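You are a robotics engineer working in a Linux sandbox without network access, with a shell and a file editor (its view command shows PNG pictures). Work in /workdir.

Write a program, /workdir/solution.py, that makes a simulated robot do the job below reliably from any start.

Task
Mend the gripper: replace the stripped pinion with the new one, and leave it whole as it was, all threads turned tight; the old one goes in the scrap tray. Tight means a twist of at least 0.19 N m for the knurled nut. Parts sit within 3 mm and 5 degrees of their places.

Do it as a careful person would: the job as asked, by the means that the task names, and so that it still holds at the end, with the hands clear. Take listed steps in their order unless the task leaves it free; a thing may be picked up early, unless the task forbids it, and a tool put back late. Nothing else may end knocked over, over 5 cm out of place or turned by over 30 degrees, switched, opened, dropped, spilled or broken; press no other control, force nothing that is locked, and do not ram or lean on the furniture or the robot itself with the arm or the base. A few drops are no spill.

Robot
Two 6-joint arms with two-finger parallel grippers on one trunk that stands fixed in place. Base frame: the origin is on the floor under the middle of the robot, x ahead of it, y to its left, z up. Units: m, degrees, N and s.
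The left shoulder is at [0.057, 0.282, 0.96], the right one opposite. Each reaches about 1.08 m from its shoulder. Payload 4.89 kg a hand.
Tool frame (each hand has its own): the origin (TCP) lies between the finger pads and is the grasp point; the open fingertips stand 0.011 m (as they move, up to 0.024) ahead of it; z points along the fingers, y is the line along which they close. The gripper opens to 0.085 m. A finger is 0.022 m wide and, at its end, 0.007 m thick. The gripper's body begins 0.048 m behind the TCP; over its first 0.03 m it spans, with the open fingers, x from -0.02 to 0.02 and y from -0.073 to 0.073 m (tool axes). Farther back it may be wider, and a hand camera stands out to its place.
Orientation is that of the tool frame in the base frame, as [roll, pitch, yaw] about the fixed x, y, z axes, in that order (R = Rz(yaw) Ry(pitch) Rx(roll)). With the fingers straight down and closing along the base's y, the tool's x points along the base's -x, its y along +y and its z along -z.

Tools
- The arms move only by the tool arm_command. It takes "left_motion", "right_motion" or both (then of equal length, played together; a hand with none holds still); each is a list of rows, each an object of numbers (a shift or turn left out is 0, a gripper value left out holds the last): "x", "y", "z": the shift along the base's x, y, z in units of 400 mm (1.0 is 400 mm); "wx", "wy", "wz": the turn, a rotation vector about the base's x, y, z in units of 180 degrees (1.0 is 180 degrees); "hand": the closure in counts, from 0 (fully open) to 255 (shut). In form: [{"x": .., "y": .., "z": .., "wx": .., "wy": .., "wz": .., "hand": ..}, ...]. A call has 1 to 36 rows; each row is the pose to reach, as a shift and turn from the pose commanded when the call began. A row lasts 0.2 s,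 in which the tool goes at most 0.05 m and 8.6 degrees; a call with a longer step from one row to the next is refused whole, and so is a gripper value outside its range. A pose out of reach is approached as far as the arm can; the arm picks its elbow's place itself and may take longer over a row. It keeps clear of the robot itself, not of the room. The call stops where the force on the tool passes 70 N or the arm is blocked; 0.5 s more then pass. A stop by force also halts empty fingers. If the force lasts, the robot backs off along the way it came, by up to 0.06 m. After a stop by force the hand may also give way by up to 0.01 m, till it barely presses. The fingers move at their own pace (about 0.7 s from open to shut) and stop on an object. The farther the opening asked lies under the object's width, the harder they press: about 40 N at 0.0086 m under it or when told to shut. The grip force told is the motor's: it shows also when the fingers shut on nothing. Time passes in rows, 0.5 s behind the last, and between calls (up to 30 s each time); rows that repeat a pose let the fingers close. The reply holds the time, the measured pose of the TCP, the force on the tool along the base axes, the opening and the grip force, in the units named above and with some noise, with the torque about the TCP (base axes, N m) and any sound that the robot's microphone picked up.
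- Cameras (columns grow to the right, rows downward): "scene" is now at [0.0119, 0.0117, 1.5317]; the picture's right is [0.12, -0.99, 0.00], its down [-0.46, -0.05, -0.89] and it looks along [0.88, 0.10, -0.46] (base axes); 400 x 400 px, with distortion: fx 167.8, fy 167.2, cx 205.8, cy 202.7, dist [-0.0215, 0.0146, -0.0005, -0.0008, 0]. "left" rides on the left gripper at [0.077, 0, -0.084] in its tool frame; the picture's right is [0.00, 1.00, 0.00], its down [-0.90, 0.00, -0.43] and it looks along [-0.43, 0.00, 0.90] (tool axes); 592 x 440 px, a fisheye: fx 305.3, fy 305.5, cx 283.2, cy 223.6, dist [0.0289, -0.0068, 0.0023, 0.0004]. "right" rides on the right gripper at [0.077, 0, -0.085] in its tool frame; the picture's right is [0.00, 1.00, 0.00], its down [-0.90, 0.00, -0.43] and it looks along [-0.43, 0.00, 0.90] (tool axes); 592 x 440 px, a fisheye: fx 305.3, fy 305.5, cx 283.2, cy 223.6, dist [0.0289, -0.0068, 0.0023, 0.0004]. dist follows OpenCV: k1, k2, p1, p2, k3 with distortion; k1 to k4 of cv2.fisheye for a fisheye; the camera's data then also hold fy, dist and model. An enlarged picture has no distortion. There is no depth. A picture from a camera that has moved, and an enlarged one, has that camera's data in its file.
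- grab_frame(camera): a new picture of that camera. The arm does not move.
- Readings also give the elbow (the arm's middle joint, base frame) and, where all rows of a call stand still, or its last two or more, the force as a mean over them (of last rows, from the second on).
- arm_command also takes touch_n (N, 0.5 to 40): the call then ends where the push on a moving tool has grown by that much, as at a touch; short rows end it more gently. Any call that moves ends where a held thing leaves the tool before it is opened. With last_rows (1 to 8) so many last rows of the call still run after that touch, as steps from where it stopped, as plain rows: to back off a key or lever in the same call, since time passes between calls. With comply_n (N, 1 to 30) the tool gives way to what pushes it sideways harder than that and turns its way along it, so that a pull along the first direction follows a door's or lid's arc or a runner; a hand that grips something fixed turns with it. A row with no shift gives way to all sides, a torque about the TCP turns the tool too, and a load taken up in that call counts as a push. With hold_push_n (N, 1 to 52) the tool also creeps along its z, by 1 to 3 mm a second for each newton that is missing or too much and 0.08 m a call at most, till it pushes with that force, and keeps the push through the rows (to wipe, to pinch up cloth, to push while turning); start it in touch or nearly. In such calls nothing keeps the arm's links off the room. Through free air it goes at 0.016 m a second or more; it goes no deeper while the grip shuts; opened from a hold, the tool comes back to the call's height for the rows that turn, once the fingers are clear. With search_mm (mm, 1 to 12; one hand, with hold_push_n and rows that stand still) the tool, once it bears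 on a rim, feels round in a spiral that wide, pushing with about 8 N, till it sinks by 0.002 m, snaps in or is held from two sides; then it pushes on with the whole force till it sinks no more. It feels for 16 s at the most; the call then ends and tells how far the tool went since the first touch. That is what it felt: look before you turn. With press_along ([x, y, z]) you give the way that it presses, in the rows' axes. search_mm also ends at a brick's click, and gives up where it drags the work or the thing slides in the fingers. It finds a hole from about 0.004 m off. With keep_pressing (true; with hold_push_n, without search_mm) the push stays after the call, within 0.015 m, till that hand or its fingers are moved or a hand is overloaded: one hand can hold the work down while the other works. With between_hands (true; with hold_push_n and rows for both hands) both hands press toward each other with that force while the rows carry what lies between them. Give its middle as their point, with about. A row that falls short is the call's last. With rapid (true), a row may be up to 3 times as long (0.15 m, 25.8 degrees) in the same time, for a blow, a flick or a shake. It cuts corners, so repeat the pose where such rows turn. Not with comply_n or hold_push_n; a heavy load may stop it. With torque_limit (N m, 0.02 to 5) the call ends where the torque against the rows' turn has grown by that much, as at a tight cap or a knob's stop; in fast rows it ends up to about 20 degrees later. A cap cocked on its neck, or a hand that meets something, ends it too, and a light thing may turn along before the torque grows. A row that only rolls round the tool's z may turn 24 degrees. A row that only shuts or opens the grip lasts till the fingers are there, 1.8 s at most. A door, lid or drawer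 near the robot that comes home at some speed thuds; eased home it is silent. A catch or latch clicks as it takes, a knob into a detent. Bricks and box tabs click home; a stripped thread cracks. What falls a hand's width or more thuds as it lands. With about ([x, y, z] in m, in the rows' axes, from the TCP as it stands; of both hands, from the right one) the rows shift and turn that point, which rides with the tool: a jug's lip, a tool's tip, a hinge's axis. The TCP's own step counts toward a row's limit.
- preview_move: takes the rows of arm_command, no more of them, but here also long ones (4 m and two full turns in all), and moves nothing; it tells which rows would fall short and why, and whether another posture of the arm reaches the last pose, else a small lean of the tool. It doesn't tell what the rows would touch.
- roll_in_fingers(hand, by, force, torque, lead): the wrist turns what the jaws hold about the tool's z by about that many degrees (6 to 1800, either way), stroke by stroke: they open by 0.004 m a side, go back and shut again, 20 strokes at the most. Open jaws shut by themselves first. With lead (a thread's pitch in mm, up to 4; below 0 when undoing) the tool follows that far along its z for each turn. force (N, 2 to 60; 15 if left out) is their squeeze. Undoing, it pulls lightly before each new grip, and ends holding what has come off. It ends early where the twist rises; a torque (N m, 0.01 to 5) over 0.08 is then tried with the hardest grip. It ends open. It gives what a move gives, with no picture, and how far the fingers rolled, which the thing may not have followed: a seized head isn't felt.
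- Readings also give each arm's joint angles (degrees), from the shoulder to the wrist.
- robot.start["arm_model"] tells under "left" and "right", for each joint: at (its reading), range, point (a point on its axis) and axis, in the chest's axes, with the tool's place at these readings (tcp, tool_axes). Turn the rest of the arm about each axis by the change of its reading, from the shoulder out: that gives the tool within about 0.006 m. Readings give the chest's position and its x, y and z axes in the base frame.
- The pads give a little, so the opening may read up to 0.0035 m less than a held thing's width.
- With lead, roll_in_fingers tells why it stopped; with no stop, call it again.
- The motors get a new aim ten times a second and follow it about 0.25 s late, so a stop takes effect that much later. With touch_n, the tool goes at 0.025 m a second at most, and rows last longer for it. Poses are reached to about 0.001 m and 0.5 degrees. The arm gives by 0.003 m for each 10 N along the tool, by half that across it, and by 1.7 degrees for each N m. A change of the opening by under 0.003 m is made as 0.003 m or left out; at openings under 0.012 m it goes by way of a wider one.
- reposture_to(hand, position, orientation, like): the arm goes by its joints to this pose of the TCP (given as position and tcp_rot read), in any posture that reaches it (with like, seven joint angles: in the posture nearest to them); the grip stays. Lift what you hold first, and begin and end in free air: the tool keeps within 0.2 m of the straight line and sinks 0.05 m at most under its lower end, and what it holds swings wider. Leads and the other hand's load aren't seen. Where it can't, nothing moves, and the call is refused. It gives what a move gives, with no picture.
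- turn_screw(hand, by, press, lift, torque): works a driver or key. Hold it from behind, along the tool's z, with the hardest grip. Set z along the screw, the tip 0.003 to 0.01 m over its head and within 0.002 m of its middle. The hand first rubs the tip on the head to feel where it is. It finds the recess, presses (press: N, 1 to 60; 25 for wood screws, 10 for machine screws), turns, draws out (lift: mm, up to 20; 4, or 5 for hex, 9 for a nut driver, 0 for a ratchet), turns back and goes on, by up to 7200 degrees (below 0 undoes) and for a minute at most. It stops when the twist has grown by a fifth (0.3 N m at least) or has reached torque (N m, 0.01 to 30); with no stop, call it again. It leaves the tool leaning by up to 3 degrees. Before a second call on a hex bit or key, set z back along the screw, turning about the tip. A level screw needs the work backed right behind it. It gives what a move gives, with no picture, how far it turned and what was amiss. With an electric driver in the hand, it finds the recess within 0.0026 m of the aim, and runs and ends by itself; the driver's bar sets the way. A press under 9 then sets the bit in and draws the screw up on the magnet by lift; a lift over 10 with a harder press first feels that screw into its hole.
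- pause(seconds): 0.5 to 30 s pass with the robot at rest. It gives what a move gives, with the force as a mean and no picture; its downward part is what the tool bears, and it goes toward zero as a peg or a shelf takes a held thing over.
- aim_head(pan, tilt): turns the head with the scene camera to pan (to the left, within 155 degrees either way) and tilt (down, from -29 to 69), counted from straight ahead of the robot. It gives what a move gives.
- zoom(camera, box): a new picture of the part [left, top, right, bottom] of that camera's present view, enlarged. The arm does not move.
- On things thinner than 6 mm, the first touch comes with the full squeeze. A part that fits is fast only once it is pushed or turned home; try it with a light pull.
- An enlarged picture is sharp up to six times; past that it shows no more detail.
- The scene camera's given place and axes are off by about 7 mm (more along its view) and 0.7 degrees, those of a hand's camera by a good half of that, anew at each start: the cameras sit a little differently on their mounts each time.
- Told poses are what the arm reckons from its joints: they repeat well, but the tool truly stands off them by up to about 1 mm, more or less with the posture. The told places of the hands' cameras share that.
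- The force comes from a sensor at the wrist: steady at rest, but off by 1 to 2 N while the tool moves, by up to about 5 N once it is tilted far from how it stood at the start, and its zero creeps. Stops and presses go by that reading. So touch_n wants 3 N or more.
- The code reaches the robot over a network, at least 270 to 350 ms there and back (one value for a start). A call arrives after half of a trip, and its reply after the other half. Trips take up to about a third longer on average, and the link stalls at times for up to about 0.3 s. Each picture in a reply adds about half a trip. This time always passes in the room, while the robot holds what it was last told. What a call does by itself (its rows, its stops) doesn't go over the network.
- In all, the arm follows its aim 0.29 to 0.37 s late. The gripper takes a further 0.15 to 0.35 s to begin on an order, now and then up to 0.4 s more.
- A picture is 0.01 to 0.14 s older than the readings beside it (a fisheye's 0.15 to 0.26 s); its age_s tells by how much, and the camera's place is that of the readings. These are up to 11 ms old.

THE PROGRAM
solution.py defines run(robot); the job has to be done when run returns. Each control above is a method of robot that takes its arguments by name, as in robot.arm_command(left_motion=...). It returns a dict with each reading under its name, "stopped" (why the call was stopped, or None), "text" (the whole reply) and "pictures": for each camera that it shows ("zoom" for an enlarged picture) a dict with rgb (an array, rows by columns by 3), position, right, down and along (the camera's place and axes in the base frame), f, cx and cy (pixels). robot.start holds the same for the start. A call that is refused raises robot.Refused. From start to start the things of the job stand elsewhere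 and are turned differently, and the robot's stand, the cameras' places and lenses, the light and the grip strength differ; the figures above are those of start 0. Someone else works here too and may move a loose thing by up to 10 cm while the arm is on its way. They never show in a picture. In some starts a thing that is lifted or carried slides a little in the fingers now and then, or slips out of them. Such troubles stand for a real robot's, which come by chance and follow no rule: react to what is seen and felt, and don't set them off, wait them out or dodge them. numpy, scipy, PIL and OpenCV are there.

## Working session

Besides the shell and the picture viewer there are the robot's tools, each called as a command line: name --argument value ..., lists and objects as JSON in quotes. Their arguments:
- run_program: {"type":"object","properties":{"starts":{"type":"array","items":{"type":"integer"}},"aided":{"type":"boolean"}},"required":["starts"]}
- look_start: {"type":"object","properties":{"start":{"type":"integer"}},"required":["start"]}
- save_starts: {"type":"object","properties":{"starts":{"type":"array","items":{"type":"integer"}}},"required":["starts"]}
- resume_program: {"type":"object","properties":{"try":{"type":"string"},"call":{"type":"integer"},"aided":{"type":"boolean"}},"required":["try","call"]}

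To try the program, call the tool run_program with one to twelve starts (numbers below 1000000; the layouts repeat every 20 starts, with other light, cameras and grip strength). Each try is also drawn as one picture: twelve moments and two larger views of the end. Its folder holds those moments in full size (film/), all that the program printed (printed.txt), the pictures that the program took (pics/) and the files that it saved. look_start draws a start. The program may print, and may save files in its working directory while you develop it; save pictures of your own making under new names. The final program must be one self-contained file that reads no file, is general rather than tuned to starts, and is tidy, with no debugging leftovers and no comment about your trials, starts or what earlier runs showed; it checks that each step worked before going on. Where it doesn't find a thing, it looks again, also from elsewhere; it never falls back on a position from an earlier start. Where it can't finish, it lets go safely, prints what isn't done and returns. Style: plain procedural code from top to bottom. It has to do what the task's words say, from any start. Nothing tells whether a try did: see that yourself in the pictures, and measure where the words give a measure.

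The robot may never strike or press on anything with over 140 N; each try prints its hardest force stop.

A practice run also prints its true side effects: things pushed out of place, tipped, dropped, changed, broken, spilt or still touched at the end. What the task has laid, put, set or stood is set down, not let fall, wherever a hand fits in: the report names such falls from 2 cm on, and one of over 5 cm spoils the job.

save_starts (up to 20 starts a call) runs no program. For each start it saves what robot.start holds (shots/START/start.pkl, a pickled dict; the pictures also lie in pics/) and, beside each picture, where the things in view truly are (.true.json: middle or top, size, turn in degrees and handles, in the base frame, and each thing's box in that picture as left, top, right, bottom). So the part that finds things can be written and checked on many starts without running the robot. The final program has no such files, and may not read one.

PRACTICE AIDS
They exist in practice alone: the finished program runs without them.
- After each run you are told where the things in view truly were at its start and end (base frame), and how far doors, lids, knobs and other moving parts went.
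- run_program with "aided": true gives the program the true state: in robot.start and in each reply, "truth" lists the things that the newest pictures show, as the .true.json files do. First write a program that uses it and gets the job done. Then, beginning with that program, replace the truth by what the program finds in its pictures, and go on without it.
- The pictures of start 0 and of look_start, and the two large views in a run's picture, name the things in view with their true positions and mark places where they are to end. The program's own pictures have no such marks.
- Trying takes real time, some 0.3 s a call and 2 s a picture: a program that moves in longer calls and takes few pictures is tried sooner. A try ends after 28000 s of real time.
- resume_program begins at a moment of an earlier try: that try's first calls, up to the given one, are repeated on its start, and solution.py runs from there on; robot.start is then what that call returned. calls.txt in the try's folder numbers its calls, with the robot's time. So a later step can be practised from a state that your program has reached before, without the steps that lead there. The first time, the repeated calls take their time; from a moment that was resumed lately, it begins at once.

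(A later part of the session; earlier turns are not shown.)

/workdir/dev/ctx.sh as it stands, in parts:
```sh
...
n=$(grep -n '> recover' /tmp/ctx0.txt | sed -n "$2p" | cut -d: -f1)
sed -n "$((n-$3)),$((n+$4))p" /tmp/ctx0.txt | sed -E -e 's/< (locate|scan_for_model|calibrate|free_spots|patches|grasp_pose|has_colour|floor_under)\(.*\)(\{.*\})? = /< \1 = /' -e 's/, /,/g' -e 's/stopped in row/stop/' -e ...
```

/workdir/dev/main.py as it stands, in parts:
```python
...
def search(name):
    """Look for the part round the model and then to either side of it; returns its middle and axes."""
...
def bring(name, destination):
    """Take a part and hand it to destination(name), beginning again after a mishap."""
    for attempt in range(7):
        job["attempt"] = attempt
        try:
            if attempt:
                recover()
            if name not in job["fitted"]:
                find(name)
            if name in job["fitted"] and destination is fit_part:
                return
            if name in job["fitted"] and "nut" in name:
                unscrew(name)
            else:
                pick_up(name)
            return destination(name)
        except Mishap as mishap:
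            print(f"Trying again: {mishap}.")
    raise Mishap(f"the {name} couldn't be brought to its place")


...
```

View /tmp/m1.png

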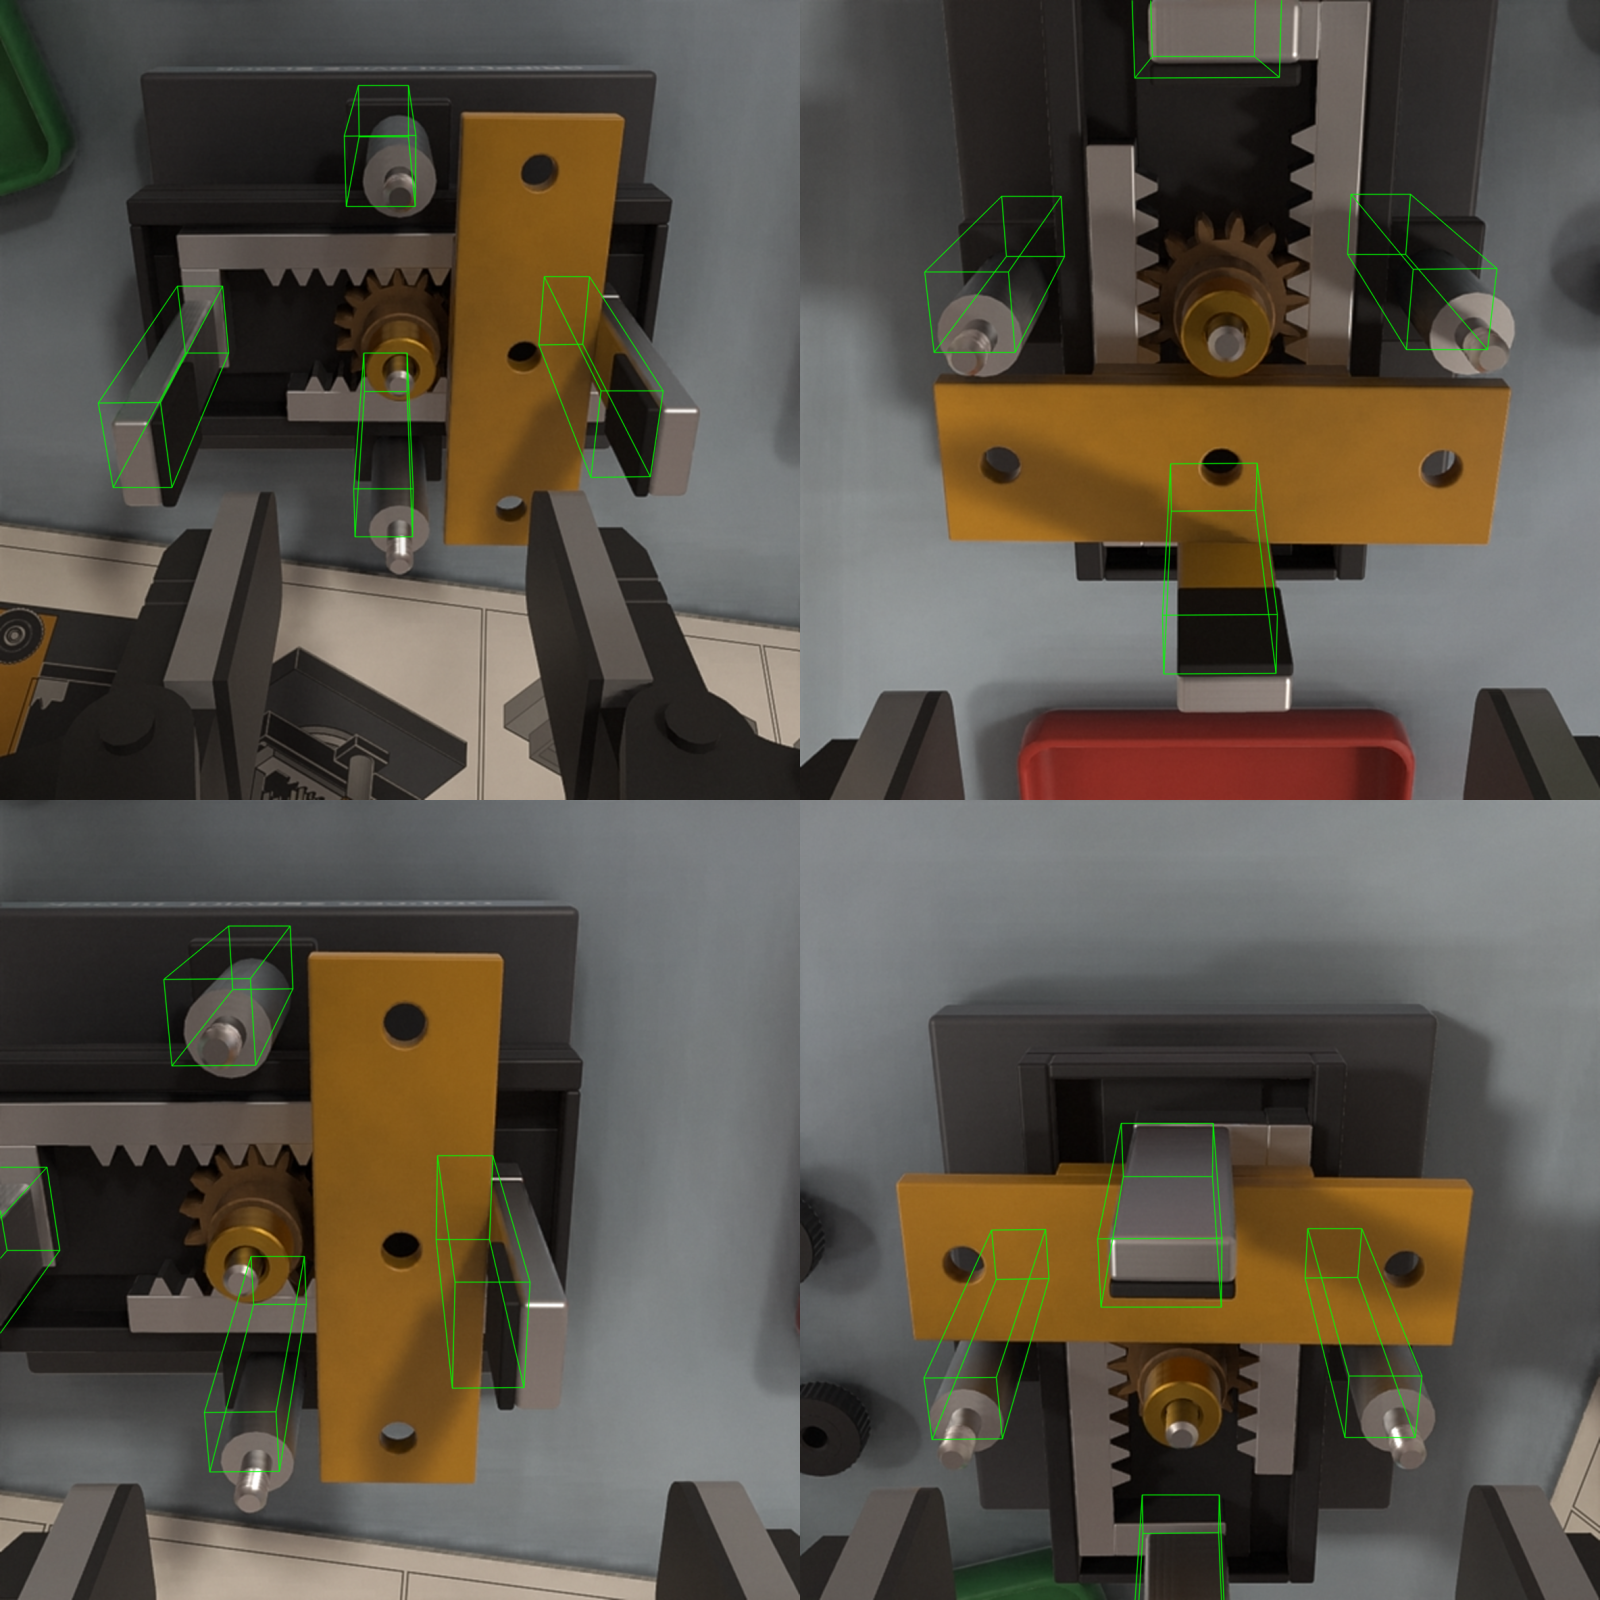

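```bash
cd /workdir/runs/040_start257; sed -n 392,528p log.txt | grep -v "^ *[0-9.]* *< \(usable\|has_col\|floor\)" | cut -c1-215 | sed 's/stopped in row/stop/; s/(left hand)//' | sed -n 18,140p
```

```text
 561.9    LOOK v043_view_model
 561.9    < locate(v043_view_model,arr(99, 3, 3),(([876.84,49.98,740.0],R(-2.0,0.0)),([876.84,49.98,740.0],R(-1.0,0.0)),([876.84,49.98,740.0],R(-0.0,0.0)),([876.84,49.98,740.0],R(1.0,0.0)),..5),5) = ([876.86,49.57,7
 561.9   > check_grasp()
 561.9    LOOK v044_check_grasp
 561.9    < locate(v044_check_grasp,arr(96, 3, 3),(([917.82,50.62,868.11],R(-23.5,0.7))),4){'tilt': '2'} = ([918.05,50.55,868.11],R(-23.5,2.0),0.901)
 561.9   < check_grasp = True
 561.9   > onto_peg(far nut,R(-23.0,0.0))
 564.5    . onto_peg 2 [917.8, 50.4, 849.0] e [0.1, 0.8, 0.9] R(-23.0,5.9) j6 -8 F [0.3, -0.1, 0.4] Tz 0.03 w 25.0 g 27.3  
 566.2    . onto_peg 4 [917.5, 50.0, 841.1] e [-0.2, 0.4, -0.0] R(-23.0,5.9) j6 -8 F [0.0, 0.1, 0.2] Tz 0.05 w 25.0 g 26.6  
 567.5     . probe 1 [918.1, 50.3, 840.6] e [0.2, 1.0, 0.5] R(-23.0,5.9) j6 -8 F [-0.2, 0.3, 0.2] Tz 0.04 w 25.0 g 27.4  
 569.6     . probe 5 [918.1, 50.0, 835.7] e [0.2, 0.7, 1.1] R(-23.0,5.9) j6 -8 F [-0.3, 0.2, 2.17] Tz 0.01 w 25.0 g 27.7  
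 569.6    < probe([917.86,49.55,828.0],R(-23.0,0.0)) = 1.08
 569.6   < onto_peg = [917.86,49.55,828.0]
 571.2   . screw_on 1 [917.9, 49.8, 834.8] e [-0.0, 0.5, 0.2] R(-23.1,5.7) j6 -8 F [-0.08, 0.46, 0.86] Tz 0.03 w 31.6 g 0.0  
 572.4   . screw_on 1 [918.0, 49.8, 835.9] e [0.2, 0.3, -0.1] R(-23.6,5.7) j6 -9 F [-0.2, 0.4, -0.4] Tz 0.02 w 31.6 g 0.1  
 575.0   . sweep 8 [917.8, 49.8, 836.7] e [0.1, 0.2, 0.7] R(153.1,6.0) j6 168 F [0.3, -0.1, 0.3] Tz 0.03 w 31.6 g 0.1  
 580.2   . sweep 17 [918.3, 49.9, 834.3] e [0.3, 0.4, 0.3] R(177.0,6.1) j6 -168 F [0.1, 0.2, -0.3] Tz 0.03 w 32.4 g 0.0  
 584.2   . sweep 15 [917.8, 49.8, 835.8] e [-0.0, 0.2, -0.2] R(153.4,6.0) j6 168 F [0.3, 0.1, -0.1] Tz 0.02 w 32.4 g 0.1  
 589.5   . sweep 17 [918.3, 49.7, 834.3] e [0.3, 0.2, 0.3] R(177.3,6.3) j6 -168 F [0.3, 0.7, 0.0] Tz 0.02 w 32.0 g 0.0  
 593.5   . sweep 15 [918.3, 50.1, 834.2] e [0.3, 0.6, 0.2] R(152.9,6.0) j6 168 F [0.2, 0.1, -0.2] Tz 0.04 w 32.0 g 0.0  
 598.9   . sweep 17 [918.3, 49.6, 833.1] e [0.2, 0.1, 0.1] R(177.0,5.9) j6 -168 F [0.0, 0.3, -0.6] Tz 0.03 w 32.0 g 0.2  
 603.0   . sweep 15 [917.9, 50.0, 834.1] e [-0.1, 0.5, 0.2] R(153.3,6.3) j6 168 F [-0.3, -0.1, 0.0] Tz 0.02 w 32.0 g 0.0  
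 608.3   . sweep 17 [918.1, 49.7, 833.2] e [0.0, 0.2, 0.2] R(176.9,6.3) j6 -168 F [-0.1, -0.3, -0.1] Tz 0.03 w 32.0 g 0.0  
 612.4   . sweep 15 [917.9, 49.6, 833.9] e [-0.0, 0.1, -0.1] R(153.1,6.1) j6 168 F [0.1, 0.1, -0.1] Tz 0.03 w 32.0 g 0.1  
 617.8   . sweep 17 [918.1, 49.8, 833.2] e [0.1, 0.3, 0.2] R(177.3,5.9) j6 -168 F [0.3, 0.0, 0.1] Tz 0.03 w 32.0 g 0.1  
 621.8   . sweep 15 [918.7, 49.9, 834.3] e [0.7, 0.4, 0.3] R(153.3,6.0) j6 168 F [-0.2, -0.3, -0.2] Tz 0.03 w 32.0 g 0.1  
 629.3   . sweep 17 [918.2, 49.9, 833.5] e [0.1, 0.4, 0.5] R(177.0,6.0) j6 -168 F [0.2, 0.3, -0.4] Tz 0.01 w 32.0 g 0.2  
 633.3   . sweep 15 [918.3, 49.7, 834.7] e [0.3, 0.2, 0.8] R(153.3,6.3) j6 168 F [0.1, 0.0, 0.1] Tz 0.03 w 32.0 g 0.0  
 637.5   . sweep 17 [918.1, 50.0, 836.4] e [0.1, 0.5, 3.4] R(13.4,6.0) j6 28 F [-0.1, 0.0, 1.0] Tz 0.03 w 22.2 g 0.3 stop 8 : the held thing left the tool; the commanded pose is now the measured
 639.3   . sweep 1 [918.1, 50.0, 835.3] e [-0.0, 0.0, -1.1] R(13.6,5.9) j6 28 F [0.25, 0.22, 1.04] Tz 0.03 w 32.4 g 0.0  
 639.3   > tighten(far nut)
 639.3    > grip_deep(far nut,12)
 640.4     . grip_deep 1 [917.8, 49.9, 834.5] e [-0.1, 0.3, -0.5] R(11.9,5.9) j6 27 F [-0.1, -0.1, 0.3] Tz 0.02 w 32.4 g 0.1  
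 642.2     . grip_deep 4 [917.9, 49.2, 831.2] e [-0.6, -0.1, 2.7] R(12.0,6.0) j6 27 F [0.2, -0.1, 5.4] Tz 0.03 w 32.4 g 0.4  
 644.0     . grip_deep 2 [918.3, 49.1, 832.1] e [-0.1, -0.2, 3.6] R(11.8,6.1) j6 27 F [-0.37, 0.19, 6.21] Tz -0.02 w 25.0 g 46.6  
 644.0    < grip_deep = 0.03
 645.4    . tighten 2 [918.3, 49.3, 832.1] e [-0.1, -0.0, 3.6] R(8.0,6.2) j6 23 F [-1.1, 1.1, 6.7] Tz 0.06 w 25.0 g 46.5  
 646.8    . tighten 2 [918.3, 49.5, 832.0] e [-0.1, 0.2, 3.5] R(4.1,6.2) j6 19 F [-1.7, 1.7, 6.2] Tz 0.04 w 25.0 g 46.5  
 648.3    . tighten 2 [918.0, 49.7, 832.2] e [-0.4, 0.4, 3.7] R(0.1,6.2) j6 15 F [-6.7, 2.1, 6.4] Tz 0.07 w 25.0 g 46.6  
 649.7    . tighten 2 [918.0, 50.0, 832.1] e [-0.5, 0.7, 3.6] R(-3.8,6.0) j6 11 F [-7.0, 4.1, 7.8] Tz 0.09 w 25.0 g 46.9  
 651.1    . tighten 2 [918.0, 50.2, 832.1] e [-0.5, 0.9, 3.6] R(-8.0,6.0) j6 7 F [-2.3, 3.4, 6.8] Tz 0.07 w 25.0 g 46.7  
 652.5    . tighten 2 [918.0, 50.4, 831.9] e [-0.5, 1.1, 3.4] R(-11.9,6.0) j6 3 F [-2.4, 3.1, 6.1] Tz 0.08 w 25.0 g 46.8  
 654.5    . tighten 1 [918.0, 50.5, 831.8] e [-0.5, 1.2, 3.3] R(-11.9,6.0) j6 3 F [-0.28, -0.3, -0.22] Tz 0.03 w 31.6 g 0.0  
 654.5    > grip_deep(far nut,12)
 656.4     . grip_deep 4 [918.4, 49.2, 834.3] e [0.5, -0.3, -0.6] R(12.0,6.2) j6 27 F [0.1, 0.1, -0.2] Tz 0.03 w 31.6 g 0.0  
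 658.2     . grip_deep 4 [918.2, 49.3, 831.1] e [-0.3, 0.0, 2.6] R(12.0,6.2) j6 27 F [0.1, -0.5, 5.8] Tz 0.04 w 31.6 g 0.0  
 660.0     . grip_deep 2 [918.3, 49.4, 832.2] e [-0.2, 0.2, 3.7] R(12.0,6.2) j6 27 F [-0.06, -0.39, 6.06] Tz -0.01 w 24.6 g 47.2  
 660.0    < grip_deep = 0.04
 661.5    . tighten 2 [918.3, 49.7, 832.2] e [-0.2, 0.4, 3.7] R(8.0,6.3) j6 23 F [-0.7, -0.5, 6.6] Tz 0.04 w 24.6 g 46.7  
 662.8    . tighten 2 [918.2, 49.9, 832.2] e [-0.3, 0.6, 3.7] R(4.0,6.3) j6 19 F [-0.3, 0.0, 6.7] Tz 0.04 w 24.6 g 47.1  
 664.2    . tighten 2 [918.0, 49.9, 832.0] e [-0.5, 0.6, 3.5] R(0.3,6.3) j6 15 F [0.5, -0.2, 6.4] Tz 0.05 w 24.6 g 46.3  
 665.7    . tighten 2 [918.1, 50.2, 832.0] e [-0.4, 0.9, 3.5] R(-3.7,6.3) j6 11 F [-1.2, 2.8, 6.2] Tz 0.06 w 24.6 g 47.3  
 667.1    . tighten 2 [918.1, 50.3, 832.0] e [-0.4, 1.0, 3.5] R(-7.8,6.3) j6 7 F [-1.2, 2.6, 6.7] Tz 0.06 w 24.6 g 47.3  
 668.5    . tighten 2 [918.0, 50.4, 832.1] e [-0.5, 1.1, 3.6] R(-11.9,6.3) j6 3 F [-0.9, 3.0, 7.2] Tz 0.06 w 24.6 g 46.7  
 670.5    . tighten 1 [918.0, 50.3, 832.1] e [-0.5, 1.1, 3.6] R(-11.9,6.3) j6 3 F [0.41, -0.22, 0.21] Tz 0.03 w 32.4 g 0.1  
 670.5   < tighten = 0.05
 671.6   . sweep 1 [918.1, 49.4, 833.1] e [0.1, -0.1, -0.8] R(-11.9,6.3) j6 3 F [0.1, 0.1, 0.0] Tz 0.01 w 32.4 g 0.0  
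 674.3   . sweep 8 [917.9, 49.6, 833.4] e [-0.1, 0.1, -0.6] R(152.9,5.7) j6 168 F [0.0, -0.1, -0.3] Tz 0.05 w 32.4 g 0.0  
 676.4   . sweep 17 [919.3, 51.8, 833.6] e [1.3, 2.3, 0.6] R(136.2,5.9) j6 151 F [2.6, 0.7, 0.2] Tz 0.07 w 24.6 g 8.6 stop 4 : the torque grew by the amount asked; the commanded pose is now the 
 678.0   . sweep 1 [919.2, 51.7, 833.6] e [-0.1, -0.1, 0.0] R(138.5,6.0) j6 153 F [0.6, 0.18, 0.21] Tz 0.02 w 32.0 g 0.1  
 678.0   > tighten(far nut)
 678.0    > grip_deep(far nut,12)
 680.2     . move 6 [918.9, 52.0, 833.5] e [-0.4, 0.1, -0.1] R(14.0,6.2) j6 29 F [-0.2, 0.3, -0.2] Tz 0.01 w 32.0 g 0.1  
 681.4     . grip_deep 1 [917.6, 49.7, 834.4] e [-0.3, 0.1, -0.6] R(14.2,5.8) j6 29 F [0.2, 0.1, 0.1] Tz 0.04 w 32.0 g 0.1  
 683.1     . grip_deep 4 [917.4, 49.5, 831.4] e [-1.1, 0.2, 2.9] R(14.2,5.9) j6 29 F [0.3, -0.6, 4.9] Tz 0.05 w 32.0 g 0.3  
 684.9     . grip_deep 2 [917.6, 48.9, 832.2] e [-0.9, -0.4, 3.7] R(14.0,6.1) j6 29 F [-0.48, -0.78, 5.76] Tz 0.03 w 24.6 g 46.5  
 684.9    < grip_deep = 0.05
 686.3    . tighten 2 [917.5, 49.2, 832.1] e [-1.0, -0.1, 3.6] R(10.5,6.0) j6 25 F [-4.2, -0.2, 6.8] Tz 0.06 w 24.6 g 46.3  
 687.7    . tighten 2 [917.3, 49.3, 832.1] e [-1.2, 0.0, 3.6] R(6.2,6.1) j6 21 F [-5.9, 2.1, 7.2] Tz 0.09 w 24.6 g 46.8  
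 689.1    . tighten 2 [917.3, 49.6, 832.1] e [-1.2, 0.3, 3.6] R(2.5,5.9) j6 17 F [-5.3, 2.6, 6.7] Tz 0.09 w 24.6 g 46.6  
 690.5    . tighten 2 [917.4, 49.7, 831.8] e [-1.1, 0.4, 3.3] R(-1.5,6.1) j6 13 F [-4.4, 1.7, 7.0] Tz 0.08 w 24.6 g 47.1  
 692.0    . tighten 2 [917.4, 50.0, 831.7] e [-1.1, 0.7, 3.2] R(-5.5,5.9) j6 9 F [-6.3, 3.9, 7.5] Tz 0.14 w 24.2 g 46.5  
 693.4    . tighten 2 [917.5, 50.3, 831.6] e [-1.0, 1.0, 3.1] R(-9.8,6.0) j6 5 F [-6.0, 5.1, 5.3] Tz 0.13 w 24.2 g 47.2  
 695.9    . tighten 1 [917.5, 50.3, 831.7] e [-1.0, 1.1, 3.2] R(-9.9,6.0) j6 5 F [0.13, -0.09, 0.21] Tz 0.02 w 32.0 g 0.0  
 695.9    > grip_deep(far nut,12)
 697.7     . grip_deep 4 [917.4, 49.6, 834.6] e [-0.5, 0.1, -0.3] R(13.9,6.2) j6 29 F [-0.4, 0.2, -0.3] Tz 0.01 w 32.0 g 0.0  
 699.5     . grip_deep 4 [917.9, 49.4, 831.2] e [-0.6, 0.2, 2.7] R(13.8,6.1) j6 29 F [0.1, -0.3, 5.3] Tz 0.06 w 32.4 g 0.6  
 701.3     . grip_deep 2 [917.9, 49.0, 831.9] e [-0.6, -0.3, 3.4] R(14.3,6.1) j6 29 F [-0.48, 0.07, 6.17] Tz 0.08 w 25.0 g 46.8  
 701.3    < grip_deep = 0.06
 702.9    . tighten 2 [917.8, 49.2, 831.8] e [-0.6, -0.1, 3.3] R(10.5,6.1) j6 26 F [0.2, 0.4, 6.3] Tz 0.18 w 25.0 g 46.5  
 704.3    . tighten 2 [917.8, 49.4, 831.8] e [-0.6, 0.2, 3.3] R(6.5,6.2) j6 21 F [-1.7, 0.7, 6.7] Tz 0.11 w 25.0 g 46.5  
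 706.0    . tighten 2 [917.9, 49.6, 831.8] e [-0.5, 0.3, 3.3] R(2.6,6.1) j6 18 F [-0.1, 0.1, 6.5] Tz 0.22 w 25.0 g 46.7  
 707.4    . tighten 2 [918.0, 49.8, 831.8] e [-0.5, 0.6, 3.3] R(-1.2,6.2) j6 14 F [-2.2, 0.5, 7.1] Tz 0.23 w 25.0 g 46.5  
 708.8    . tighten 2 [918.0, 50.1, 831.7] e [-0.5, 0.8, 3.2] R(-5.2,6.1) j6 10 F [-3.1, 2.6, 6.7] Tz 0.33 w 25.0 g 46.7  
 710.2    . tighten 2 [917.8, 50.3, 832.0] e [-0.6, 1.0, 3.5] R(-9.1,6.2) j6 6 F [-2.6, 2.5, 7.3] Tz 0.4 w 25.0 g 46.9  
 712.6    . tighten 1 [917.8, 50.3, 832.0] e [-0.6, 1.1, 3.5] R(-9.2,6.2) j6 6 F [0.03, -0.43, 0.26] Tz 0.04 w 32.4 g 0.1  
 712.6    > grip_deep(far nut,12)
 714.4     . grip_deep 4 [917.3, 49.3, 834.6] e [-0.6, -0.3, -0.4] R(14.0,5.9) j6 29 F [0.0, -0.1, -0.6] Tz 0.03 w 32.4 g 0.0  
 716.3     . grip_deep 4 [917.5, 49.2, 831.2] e [-1.0, -0.0, 2.7] R(14.0,5.9) j6 29 F [0.9, -0.6, 4.7] Tz 0.03 w 32.4 g 0.7  
 718.1     . grip_deep 2 [917.5, 48.8, 832.0] e [-1.0, -0.5, 3.5] R(14.3,6.1) j6 29 F [-0.03, -0.72, 5.53] Tz 0.02 w 25.4 g 46.5  
 718.1    < grip_deep = 0.03
 719.5    . tighten 2 [917.6, 49.0, 831.9] e [-0.8, -0.3, 3.4] R(10.9,6.1) j6 26 F [-0.8, 0.1, 6.9] Tz 0.27 w 25.4 g 47.1  
 721.0    . tighten 2 [917.5, 49.2, 831.8] e [-0.9, -0.1, 3.3] R(6.4,6.2) j6 21 F [-0.2, -0.1, 6.5] Tz 0.14 w 25.4 g 46.4  
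 722.4    . tighten 2 [917.8, 49.7, 831.9] e [-0.7, 0.5, 3.4] R(2.6,6.3) j6 18 F [0.0, 0.7, 6.9] Tz 0.2 w 25.0 g 46.8  
 723.9    . tighten 2 [917.7, 50.0, 831.7] e [-0.8, 0.8, 3.2] R(-1.2,6.2) j6 14 F [-1.5, 0.9, 7.0] Tz 0.25 w 25.0 g 46.4  
 725.3    . tighten 2 [918.3, 50.3, 831.7] e [-0.2, 1.0, 3.2] R(-5.6,6.2) j6 9 F [-1.8, 2.0, 6.0] Tz 0.16 w 25.0 g 47.0  
 726.7    . tighten 2 [918.5, 50.4, 831.5] e [0.0, 1.2, 3.0] R(-9.4,6.2) j6 6 F [-1.0, 3.3, 4.8] Tz 0.24 w 24.6 g 46.8  
 728.7    . tighten 1 [918.4, 50.5, 831.4] e [-0.1, 1.2, 2.9] R(-9.5,6.1) j6 6 F [0.07, 0.1, 0.32] Tz 0.02 w 32.0 g 0.1  
 728.7    > grip_deep(far nut,12)
 730.5     . grip_deep 4 [917.6, 49.6, 834.7] e [-0.3, 0.0, -0.2] R(14.2,6.2) j6 29 F [0.5, 0.0, -0.5] Tz 0.03 w 32.0 g 0.1  
 732.3     . grip_deep 4 [917.8, 49.2, 831.3] e [-0.7, -0.1, 2.8] R(14.1,6.3) j6 29 F [0.2, 0.0, 5.2] Tz 0.05 w 32.4 g 0.4  
 734.3     . grip_deep 2 [918.0, 49.1, 832.3] e [-0.4, -0.2, 3.8] R(14.2,6.1) j6 29 F [-0.1, -0.22, 5.73] Tz 0.06 w 25.0 g 46.8  
 734.3    < grip_deep = 0.05
 735.7    . tighten 2 [918.2, 49.4, 832.1] e [-0.3, 0.1, 3.6] R(10.4,6.1) j6 25 F [-1.5, 1.0, 6.2] Tz 0.11 w 25.0 g 47.1  
 737.1    . tighten 2 [918.4, 49.5, 831.9] e [-0.1, 0.2, 3.4] R(6.5,6.1) j6 21 F [-1.4, 0.3, 6.5] Tz 0.12 w 25.0 g 46.4  
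 738.5    . tighten 2 [918.5, 49.7, 831.9] e [-0.0, 0.4, 3.4] R(3.0,6.1) j6 18 F [-1.4, -0.5, 6.3] Tz 0.48 w 25.0 g 46.3  
 740.8    . tighten 1 [918.5, 49.7, 831.8] e [0.0, 0.4, 3.3] R(2.8,6.2) j6 18 F [0.09, -0.17, -0.01] Tz 0.02 w 31.6 g 0.1  
 740.8   < tighten = 0.34
 742.1   . screw_on 1 [918.2, 49.9, 847.8] e [-0.3, 0.6, -0.7] R(2.3,6.2) j6 17 F [0.4, -0.4, -0.3] Tz 0.02 w 31.6 g 0.1  
 742.1   > feel_nut_top(far nut)
 743.7    . feel_nut_top 3 [917.6, 49.6, 851.4] e [-0.2, 0.0, -0.2] R(-21.3,6.3) j6 -6 F [-0.3, 0.2, -0.3] Tz 0.02 w 14.4 g 0.1  
 747.2    . feel_nut_top 19 [917.2, 49.5, 838.0] e [-0.7, -0.0, 14.4] R(-21.2,6.2) j6 -6 F [-0.1, 0.0, 0.7] Tz 0.05 w 14.4 g 0.0 stop 13 : the force on the tool changed by as much as was asked; 
 748.8    . feel_nut_top 3 [917.1, 49.5, 837.9] e [-0.1, -0.0, 1.9] R(-21.2,6.3) j6 -6 F [0.07, -0.11, 3.22] Tz 0.06 w 14.4 g 0.1  
 749.9    . feel_nut_top 1 [917.0, 49.4, 842.6] e [-0.2, -0.1, -0.4] R(-21.2,6.2) j6 -6 F [0.2, -0.2, -0.3] Tz 0.02 w 14.4 g 0.0  
 749.9   < feel_nut_top = -0.389
 749.9 > bring(near nut,screw_on)
```

```bash
cd /workdir/runs; cat > ../dev/deep.py <<'E'
import re,sys,glob
for d in sorted(sum([glob.glob(f'/workdir/runs/{p}_start*') for p in sys.argv[1:]],[])):
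    try: L=open(d+'/log.txt').read().split('\n')
    except: continue
    cur=None; out={}
    for i,l in enumerate(L):
        m=re.search(r'> (unscrew|screw_on)\((\w+) nut',l)
        if m: cur=m.group(1)[:2]+'-'+m.group(2); o=out.setdefault(cur,dict(ez=[],F=[0],left=0,sw=[0],tilt=0,n=0,T=[]))
        if '> bring(' in l: cur=None if 'nut' not in l else cur
        m=re.search(r'\. (\w+) (\d+) \[.*?\] e \[(.*?)\] R\((.*?),(.*?)\) j6 \S+ F \[(.*?)\] Tz (\S+)',l)
        if m and cur:
            e=[float(x) for x in m.group(3).split(',')]; F=[float(x) for x in m.group(6).split(',')]
            if m.group(1)=='grip_deep' and m.group(2)=='2': o['ez'].append(e[2]); o['tilt']=float(m.group(5))
            if m.group(1)=='tighten': o['F'].append(round((F[0]**2+F[1]**2)**.5,1))
            if m.group(1)=='sweep':
                o['left']+='left the tool' in l
                if int(m.group(2))==17: o['n']+=1
        m=re.search(r'< tighten = (\S+)',l)
        if m: o['T'].append(m.group(1))
    print(d[-12:],' | '.join(f"{k} t{o['tilt']:.0f} n{o['n']} ez{max(o['ez'] or [0]):.1f}x{len(o['ez'])}"+(f" F{max(o['F']):.0f} T{','.join(o['T'])}" if k[0]=='s' else '')+(' LEFT%d'%o['left'] if o['left'] else '') for k,o in out.items()))
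E
python3 ../dev/deep.py 035 037 040
```

```text
035_start201 un-near t0 n7 ez0.5x2 | un-far t0 n7 ez0.2x2 | sc-far t0 n7 ez0.7x2 F1 T0.3 | sc-near t0 n7 ez-0.1x2 F2 T0.3
035_start212 un-near t0 n7 ez0.2x2 | un-far t0 n7 ez0.7x2 | sc-far t0 n7 ez0.7x2 F2 T0.32 | sc-near t0 n7 ez-0.0x2 F2 T0.3
035_start213 un-near t0 n7 ez-0.1x2 | un-far t2 n7 ez-0.2x2 | sc-far t2 n7 ez0.4x2 F2 T0.3 | sc-near t0 n7 ez0.4x3 F2 T0.32
035_start214 un-near t0 n7 ez0.3x2 | un-far t6 n7 ez0.5x2 | sc-far t6 n7 ez0.2x2 F3 T0.37 | sc-near t0 n7 ez0.2x2 F2 T0.38
035_start215 un-near t0 n7 ez0.2x2 | un-far t2 n7 ez0.4x2 | sc-far t2 n7 ez-0.1x2 F3 T0.3 | sc-near t0 n7 ez0.2x4 F2 T0.33
035_start216 un-near t0 n7 ez0.5x2 | un-far t0 n7 ez0.0x2 | sc-far t0 n7 ez0.6x3 F3 T0.29 | sc-near t0 n7 ez0.2x2 F2 T0.3
035_start217 un-near t0 n7 ez0.1x2 | un-far t6 n8 ez0.5x2 LEFT1 | sc-far t6 n7 ez0.8x2 F4 T0.32 | sc-near t0 n7 ez0.1x2 F3 T0.3
035_start218 un-near t0 n7 ez0.2x2 | un-far t0 n7 ez0.4x2 | sc-far t0 n7 ez0.5x2 F2 T0.31 | sc-near t0 n7 ez-0.2x2 F2 T0.36
035_start219 un-near t0 n7 ez-0.0x2 | un-far t0 n7 ez0.3x2
035_start220 un-near t0 n7 ez-0.1x2 | un-far t6 n7 ez0.2x2 | sc-far t6 n7 ez0.4x3 F5 T0.33 LEFT1 | sc-near t0 n7 ez0.4x2 F2 T0.3
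035_start221 un-near t0 n7 ez0.5x2 | un-far t0 n7 ez0.1x2 | sc-far t0 n7 ez0.2x2 F2 T0.3 | sc-near t0 n7 ez0.2x3 F2 T0.3
035_start222 un-near t0 n7 ez0.5x2 | un-far t0 n7 ez-0.0x2 | sc-far t0 n7 ez0.1x2 F1 T0.29 | sc-near t0 n7 ez0.4x2 F4 T0.3
037_start219 un-near t0 n7 ez-0.2x2 | un-far t0 n7 ez0.3x2 | sc-far t0 n7 ez0.4x2 F4 T0.34 | sc-near t0 n7 ez0.5x2 F4 T0.3
037_start223 un-near t0 n7 ez0.5x2 | un-far t0 n7 ez0.0x2 | sc-far t0 n7 ez0.6x2 F2 T0.3 | sc-near t0 n7 ez0.6x2 F2 T0.3
037_start224 un-near t0 n7 ez0.2x2 | un-far t0 n7 ez0.4x2 | sc-far t0 n7 ez0.4x2 F2 T0.29 | sc-near t0 n7 ez0.5x4 F3 T0.36
037_start225 un-near t0 n7 ez0.4x2 | un-far t0 n7 ez0.4x2 | sc-far t0 n7 ez-0.1x3 F3 T0.36 | sc-near t0 n7 ez0.2x2 F2 T0.3
037_start226 un-near t0 n7 ez0.0x2 | un-far t0 n7 ez0.3x2 | sc-far t0 n7 ez0.6x3 F3 T0.3 | sc-near t0 n7 ez0.3x3 F2 T0.3
037_start227 un-near t0 n7 ez0.6x2 | un-far t0 n7 ez0.3x2 | sc-far t0 n7 ez0.4x3 F2 T0.34 | sc-near t0 n7 ez-0.2x3 F2 T0.33
037_start228 un-near t0 n7 ez-0.1x2 | un-far t0 n7 ez0.3x2 | sc-far t0 n7 ez0.2x2 F3 T0.4 | sc-near t0 n7 ez0.1x2 F2 T0.43
037_start229 un-near t0 n7 ez0.3x2 | un-far t0 n7 ez0.0x2 | sc-far t0 n7 ez0.2x3 F2 T0.3 | sc-near t0 n7 ez0.6x2 F2 T0.36
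037_start230 un-near t0 n7 ez0.2x2 | un-far t0 n7 ez0.0x2 | sc-far t0 n7 ez0.2x3 F3 T0.34 | sc-near t0 n7 ez0.3x3 F2 T0.38
037_start231 un-near t0 n7 ez0.5x2 | un-far t0 n7 ez0.5x2 | sc-far t0 n7 ez0.3x3 F2 T0.4 | sc-near t0 n7 ez0.0x2 F2 T0.29
037_start233 un-near t0 n7 ez0.2x2 | un-far t2 n7 ez0.3x2 | sc-far t2 n7 ez0.2x3 F4 T0.29 | sc-near t0 n7 ez0.5x2 F2 T0.31
037_start234 un-near t0 n7 ez0.5x2 | un-far t6 n7 ez0.5x2 | sc-far t6 n7 ez0.1x2 F4 T0.31 | sc-near t0 n7 ez0.5x2 F2 T0.34
040_start241 un-near t0 n7 ez-0.1x2 | un-far t0 n7 ez0.6x2 | sc-far t0 n7 ez0.2x2 F3 T0.3 | sc-near t0 n7 ez0.1x2 F2 T0.39
040_start243 un-near t0 n7 ez0.6x2 | un-far t0 n7 ez0.3x2 | sc-far t0 n7 ez0.1x3 F3 T0.36 | sc-near t0 n7 ez0.2x2 F3 T0.31
040_start246 un-near t0 n7 ez-0.0x2 | un-far t0 n7 ez0.3x2 | sc-far t0 n7 ez0.7x2 F2 T0.3 | sc-near t0 n7 ez0.6x2 F2 T0.31
040_start250 un-near t0 n7 ez-0.2x2 | un-far t0 n7 ez0.2x2 | sc-far t0 n7 ez0.0x3 F2 T0.32 | sc-near t0 n7 ez0.9x3 F2 T0.42
040_start252 un-near t0 n7 ez0.2x2 | un-far t0 n7 ez0.6x2 | sc-far t0 n7 ez0.6x3 F5 T0.33 | sc-near t0 n7 ez0.5x4 F2 T0.32
040_start253 un-near t0 n7 ez0.0x2 | un-far t2 n7 ez-0.1x2 | sc-far t2 n7 ez0.5x2 F4 T0.35 | sc-near t0 n7 ez0.7x2 F2 T0.32
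040_start254 un-near t0 n7 ez0.4x2 | un-far t6 n7 ez0.6x2 | sc-far t6 n7 ez0.6x2 F5 T0.3 | sc-near t0 n7 ez0.3x2 F2 T0.29
040_start255 un-near t0 n7 ez0.3x2 | un-far t2 n7 ez0.3x2 | sc-far t2 n7 ez-0.2x2 F3 T0.3 | sc-near t0 n7 ez0.3x2 F3 T0.31
040_start256 un-near t0 n7 ez0.4x2 | un-far t0 n7 ez0.3x2
040_start257 un-near t0 n7 ez0.1x2 | un-far t6 n7 ez0.1x2 LEFT1 | sc-far t6 n8 ez3.8x6 F8 T0.05,0.34 LEFT1 | sc-near t0 n7 ez-0.1x2 F2 T0.33
040_start258 un-near t0 n7 ez0.5x2 | un-far t0 n7 ez0.3x2 | sc-far t0 n7 ez0.5x2 F3 T0.33 | sc-near t0 n7 ez0.5x2 F4 T0.38
040_start259 un-near t0 n7 ez0.4x2 | un-far t0 n7 ez0.6x2 | sc-far t0 n7 ez0.1x1 F2 T0.32 | sc-near t0 n7 ez0.4x2 F2 T0.32
```

```bash
cd /workdir/runs; grep -B2 -A3 "sweep.*left the tool" 03[1-9]_start*/log.txt 040_start*/log.txt | cut -c1-150 | sed 's/log.txt//'; python3 ../dev/deep.py 028 029 030 031 032 | grep "t[2-9]"
```

```text
032_start60/- 642.6   . sweep 17 [918.2, 50.2, 833.2] e [0.0, 0.0, -0.0] R(176.8,6.0) j6 -168 F [-0.1, 0.8, 1.5] Tz 0.0 w 31.8 g 0.1  
032_start60/- 646.5   . sweep 15 [917.6, 50.4, 834.3] e [-0.5, 0.2, 0.1] R(153.3,6.2) j6 168 F [0.7, 0.5, 1.1] Tz -0.01 w 31.8 g 0.1  
032_start60/: 650.1   . sweep 17 [918.1, 51.2, 836.6] e [-0.1, 1.0, 3.4] R(28.8,6.0) j6 44 F [0.6, 0.6, 2.4] Tz -0.02 w 22.0 g 0.4 stopped in r
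032_start60/- 651.7   . sweep 1 [917.9, 51.1, 835.9] e [-0.2, -0.1, -0.7] R(28.9,6.0) j6 44 F [0.44, 0.18, 1.45] Tz 0.0 w 31.8 g 0.1  
032_start60/- 651.7   > tighten(far nut)
032_start60/- 651.7    > grip_deep(far nut,12)
--
035_start217/- 188.6   . sweep 17 [917.4, 49.5, 834.3] e [-0.6, -0.1, 0.0] R(153.1,6.1) j6 168 F [0.7, -0.4, -1.1] Tz 0.01 w 32.4 g 0.2  
035_start217/- 192.6   . sweep 15 [917.9, 50.0, 834.3] e [-0.1, 0.4, -0.0] R(177.2,6.3) j6 -168 F [0.2, -0.4, -0.8] Tz 0.01 w 32.4 g 0.0  
035_start217/: 196.3   . sweep 17 [917.8, 50.7, 838.3] e [-0.1, 1.1, 3.0] R(-2.3,5.9) j6 13 F [0.0, 0.2, 0.1] Tz -0.02 w 21.6 g 0.9 stopped in 
035_start217/- 197.8   . sweep 1 [917.8, 50.7, 838.3] e [-0.0, -0.0, 0.0] R(-2.4,5.9) j6 12 F [0.23, 0.01, -0.54] Tz -0.02 w 32.4 g 0.0  
035_start217/- 199.0   . sweep 1 [917.8, 49.5, 834.2] e [-0.2, -0.1, -0.2] R(-2.4,5.9) j6 13 F [0.6, 0.5, -0.5] Tz 0.0 w 32.4 g 0.1  
035_start217/- 201.6   . sweep 8 [918.3, 49.4, 834.4] e [0.3, -0.3, 0.0] R(177.0,6.0) j6 -168 F [0.2, 0.2, -0.6] Tz 0.01 w 32.4 g 0.0  
--
035_start220/- 628.8   . sweep 17 [918.4, 49.8, 832.9] e [-0.0, -0.6, -0.1] R(177.3,6.2) j6 -168 F [1.4, 0.8, 0.4] Tz -0.01 w 32.0 g 0.1  
035_start220/- 632.9   . sweep 15 [918.3, 49.6, 833.8] e [-0.1, -0.8, -0.2] R(153.0,6.0) j6 168 F [0.1, 0.8, 0.4] Tz -0.01 w 32.0 g 0.0  
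035_start220/: 637.4   . sweep 17 [918.1, 50.1, 836.8] e [-0.4, -0.3, 3.8] R(-17.6,6.1) j6 -3 F [2.2, 1.9, 1.8] Tz -0.01 w 23.1 g 0.7 stopped i
035_start220/- 639.0   . sweep 1 [918.1, 50.1, 836.8] e [0.0, 0.0, 0.0] R(-17.5,6.1) j6 -3 F [1.52, 1.27, 0.75] Tz 0.0 w 32.4 g 0.0  
035_start220/- 639.0   > tighten(far nut)
035_start220/- 639.0    > grip_deep(far nut,12)
--
040_start257/- 193.9   . sweep 17 [917.0, 50.1, 834.5] e [-0.8, 0.3, 0.1] R(153.3,6.1) j6 168 F [-0.1, -0.2, -0.4] Tz 0.02 w 32.0 g 0.1  
040_start257/- 198.2   . sweep 15 [917.3, 49.8, 834.1] e [-0.6, 0.1, -0.3] R(176.7,6.2) j6 -168 F [0.1, -0.1, -0.6] Tz 0.02 w 32.0 g 0.1  
040_start257/: 202.6   . sweep 17 [916.5, 50.7, 837.6] e [-1.3, 0.8, 2.2] R(81.1,6.3) j6 96 F [-0.3, 0.1, 0.7] Tz 0.0 w 21.1 g 0.8 stopped in r
040_start257/- 204.3   . sweep 1 [916.5, 50.6, 837.6] e [-0.0, -0.1, 0.0] R(81.0,6.3) j6 96 F [0.2, 0.24, 0.33] Tz 0.0 w 32.4 g 0.1  
040_start257/- 205.5   . sweep 1 [918.3, 49.4, 833.6] e [0.4, -0.4, -0.8] R(81.0,6.3) j6 96 F [0.3, 0.3, -0.4] Tz 0.02 w 32.4 g 0.0  
040_start257/- 209.0   . sweep 12 [918.0, 49.7, 834.1] e [0.2, -0.1, -0.4] R(177.1,6.2) j6 -168 F [-0.2, -0.1, -0.2] Tz 0.03 w 32.4 g 0.1  
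--
040_start257/- 629.3   . sweep 17 [918.2, 49.9, 833.5] e [0.1, 0.4, 0.5] R(177.0,6.0) j6 -168 F [0.2, 0.3, -0.4] Tz 0.01 w 32.0 g 0.2  
040_start257/- 633.3   . sweep 15 [918.3, 49.7, 834.7] e [0.3, 0.2, 0.8] R(153.3,6.3) j6 168 F [0.1, 0.0, 0.1] Tz 0.03 w 32.0 g 0.0  
040_start257/: 637.5   . sweep 17 [918.1, 50.0, 836.4] e [0.1, 0.5, 3.4] R(13.4,6.0) j6 28 F [-0.1, 0.0, 1.0] Tz 0.03 w 22.2 g 0.3 stopped in r
040_start257/- 639.3   . sweep 1 [918.1, 50.0, 835.3] e [-0.0, 0.0, -1.1] R(13.6,5.9) j6 28 F [0.25, 0.22, 1.04] Tz 0.03 w 32.4 g 0.0  
040_start257/- 639.3   > tighten(far nut)
040_start257/- 639.3    > grip_deep(far nut,12)
/029_start40 un-near t0 n7 ez0.2x2 | un-far t6 n7 ez0.4x2 | sc-far t6 n8 ez0.6x4 F5 T0.04,0.29 LEFT1 | sc-near t0 n7 ez0.2x2 F3 T0.33
/029_start42 un-near t0 n7 ez0.4x2 | un-far t0 n7 ez0.0x2 | sc-far t0 n7 ez3.8x5 F3 T0.03,0.3 | sc-near t0 n7 ez0.5x2 F3 T0.34
/029_start45 un-near t0 n7 ez0.2x2 | un-far t0 n7 ez0.6x2 | sc-far t0 n7 ez0.3x2 F2 T0.39 | sc-near t0 n7 ez0.3x2 F2 T0.31
/029_start46 un-near t0 n7 ez0.3x2 | un-far t0 n7 ez-0.0x2 | sc-far t0 n7 ez0.5x3 F2 T0.39 | sc-near t0 n7 ez0.2x3 F2 T0.32
/029_start52 un-near t0 n7 ez0.4x2 | un-far t0 n7 ez0.2x2 | sc-far t0 n7 ez0.3x2 F3 T0.3 | sc-near t0 n7 ez0.1x2 F4 T0.33
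/029_start53 un-near t0 n7 ez0.6x2 | un-far t2 n7 ez0.6x2 | sc-far t2 n7 ez0.7x3 F3 T0.33 | sc-near t0 n7 ez0.5x3 F2 T0.3
/029_start54 un-near t0 n7 ez0.0x2 | un-far t6 n7 ez0.2x2 | sc-far t5 n7 ez1.0x2 F4 T0.29 | sc-near t0 n7 ez0.4x2 F3 T0.31
/029_start55 un-near t0 n7 ez0.1x2 | un-far t2 n7 ez0.2x2 | sc-far t2 n7 ez0.1x3 F3 T0.3 | sc-near t0 n7 ez0.6x2 F1 T0.29
/029_start56 un-near t0 n7 ez0.1x2 | un-far t0 n7 ez0.4x2 | sc-far t0 n7 ez0.6x3 F2 T0.3 | sc-near t0 n7 ez0.1x3 F2 T0.3
/029_start57 un-near t0 n7 ez-0.3x2 | un-far t6 n7 ez0.3x2 | sc-far t6 n7 ez1.0x2 F2 T0.36 | sc-near t0 n7 ez0.1x2 F2 T0.32
/029_start59 un-near t0 n7 ez0.2x2 | un-far t0 n7 ez0.4x2 | sc-far t0 n7 ez0.7x2 F7 T0.33 | sc-near t0 n7 ez0.4x2 F2 T0.31
/030_start42 
/031_start60 un-near t0 n7 ez0.3x2 | un-far t6 n7 ez0.4x2 | sc-far t6 n7 ez0.7x2 F4 T0.32 | sc-near t0 n7 ez0.5x4 F2 T0.36
/031_start61 un-near t0 n7 ez0.1x2 | un-far t0 n7 ez0.4x2 | sc-far t0 n7 ez0.4x2 F2 T0.32 | sc-near t0 n7 ez0.8x3 F2 T0.29
/031_start62 un-near t0 n7 ez-0.3x2 | un-far t0 n7 ez0.2x2 | sc-far t0 n7 ez0.4x3 F2 T0.31 | sc-near t0 n7 ez0.1x2 F2 T0.3
/031_start63 un-near t0 n7 ez0.1x2 | un-far t0 n7 ez-0.1x2 | sc-far t0 n7 ez0.2x2 F2 T0.38 | sc-near t0 n7 ez0.5x2 F2 T0.3
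/031_start64 un-near t0 n7 ez0.3x2 | un-far t0 n7 ez0.5x2 | sc-far t0 n7 ez0.2x2 F2 T0.3 | sc-near t0 n7 ez0.1x2 F2 T0.36
/031_start65 un-near t0 n7 ez0.5x2 | un-far t0 n7 ez0.6x2 | sc-far t0 n7 ez0.4x4 F4 T0.33 | sc-near t0 n7 ez0.3x4 F2 T0.29
/031_start66 un-near t0 n7 ez-0.1x2 | un-far t0 n7 ez0.5x2 | sc-far t0 n7 ez-0.0x2 F2 T0.3 | sc-near t0 n7 ez0.3x2 F2 T0.31
/031_start67 un-near t0 n7 ez0.3x2 | un-far t0 n7 ez0.2x2 | sc-far t0 n7 ez0.3x2 F3 T0.33 | sc-near t0 n7 ez0.2x4 F3 T0.29
/031_start68 un-near t0 n7 ez0.6x2 | un-far t0 n7 ez0.3x2
/031_start69 un-near t0 n7 ez-0.1x2 | un-far t0 n7 ez0.4x2
/031_start70 un-near t0 n7 ez0.0x2 | un-far t0 n7 ez0.3x2 | sc-far t0 n7 ez0.3x4 F3 T0.35 | sc-near t0 n7 ez0.4x3 F2 T0.3
/031_start71 un-near t0 n7 ez0.5x2 | un-far t0 n7 ez0.4x2 | sc-far t0 n7 ez-0.0x2 F2 T0.32 | sc-near t0 n7 ez0.3x2 F5 T0.3
/032_start60 un-near t0 n7 ez0.2x2 | un-far t5 n7 ez0.4x2 | sc-far t6 n8 ez-0.2x4 F6 T0.04,0.32 LEFT1 | sc-near t0 n7 ez0.2x3 F7 T0.33
/032_start68 un-near t0 n7 ez0.3x2 | un-far t0 n7 ez0.5x2 | sc-far t0 n7 ez0.4x2 F3 T0.38 | sc-near t0 n7 ez0.1x2 F2 T0.33
/032_start69 un-near t0 n7 ez0.2x2 | un-far t0 n7 ez0.6x2 | sc-far t0 n7 ez-0.2x2 F4 T0.3 | sc-near t0 n7 ez0.2x2 F2 T0.34
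/032_start72 un-near t0 n7 ez0.6x2 | un-far t0 n7 ez0.3x2 | sc-far t0 n7 ez0.2x4 F2 T0.34 | sc-near t0 n7 ez0.2x4 F2 T0.31
/032_start73 un-near t0 n7 ez-0.0x2 | un-far t2 n7 ez0.4x2 | sc-far t2 n7 ez0.9x3 F3 T0.33 | sc-near t0 n7 ez0.2x2 F2 T0.31
/032_start74 un-near t0 n7 ez-0.1x2 | un-far t6 n7 ez0.5x2 | sc-far t6 n7 ez0.4x2 F3 T0.36 | sc-near t0 n7 ez0.5x2 F4 T0.32
/032_start75 un-near t0 n7 ez0.2x2 | un-far t2 n7 ez0.1x2 | sc-far t2 n7 ez0.4x3 F3 T0.34 | sc-near t0 n7 ez0.4x2 F3 T0.34
/032_start76 un-near t0 n7 ez0.1x2 | un-far t0 n7 ez0.5x2 | sc-far t0 n7 ez0.3x2 F3 T0.3 | sc-near t0 n7 ez0.9x2 F3 T0.37
/032_start77 un-near t0 n7 ez0.3x2 | un-far t6 n7 ez0.0x2 | sc-far t6 n7 ez0.1x2 F3 T0.36 | sc-near t0 n7 ez0.5x2 F2 T0.3
/032_start78 un-near t0 n7 ez0.5x2 | un-far t0 n7 ez0.4x2 | sc-far t0 n7 ez0.6x3 F3 T0.41 | sc-near t0 n7 ez0.3x2 F3 T0.34
/032_start79 un-near t0 n7 ez0.3x2 | un-far t0 n7 ez0.4x2 | sc-far t0 n7 ez0.5x2 F2 T0.36 | sc-near t0 n7 ez0.3x2 F2 T0.3
/032_start88 un-near t0 n7 ez0.1x2 | un-far t0 n7 ez0.2x2 | sc-far t0 n7 ez0.4x2 F2 T0.3 | sc-near t0 n7 ez0.6x2 F2 T0.32
```

```bash
cd /workdir/runs; for d in 02[3-9]_start* 03[1-7]_start* 040_start*; do if grep -q "slipped" $d/printed.txt 2>/dev/null; then echo "$d: $(grep -v '^The grip' $d/printed.txt | sed 's/Trying again: //' | head -4 | tr '\n' ' ' | cut -c1-150) -> $(grep -c '^The grip' $d/printed.txt)"; fi; done; ls -d 02[3-9]_start* 03[1-7]_start* 040_start* | wc -l
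```

```text
025_start110: the bracket slipped out of the fingers ok at 659.0  -> 0
029_start104: the near nut slipped out of the fingers.  -> 1
029_start40: the fingers missed the new pinion. the far nut slipped out of the fingers.  -> 1
031_start67: the collar slipped out of the fingers.  -> 1
031_start70: the collar slipped out of the fingers. the bracket slipped out of the fingers.  -> 1
032_start74: the bracket slipped out of the fingers. the fingers missed the collar.  -> 1
037_start225: the bracket slipped out of the fingers.  -> 1
037_start231: the collar slipped out of the fingers.  -> 1
040_start255: the far nut slipped out of the fingers. the fingers missed the far nut.  -> 1
040_start256: the bracket slipped out of the fingers. there is no room to grip the bracket. there is no room to grip the bracket. there is no room to grip the brack -> 0
92
```

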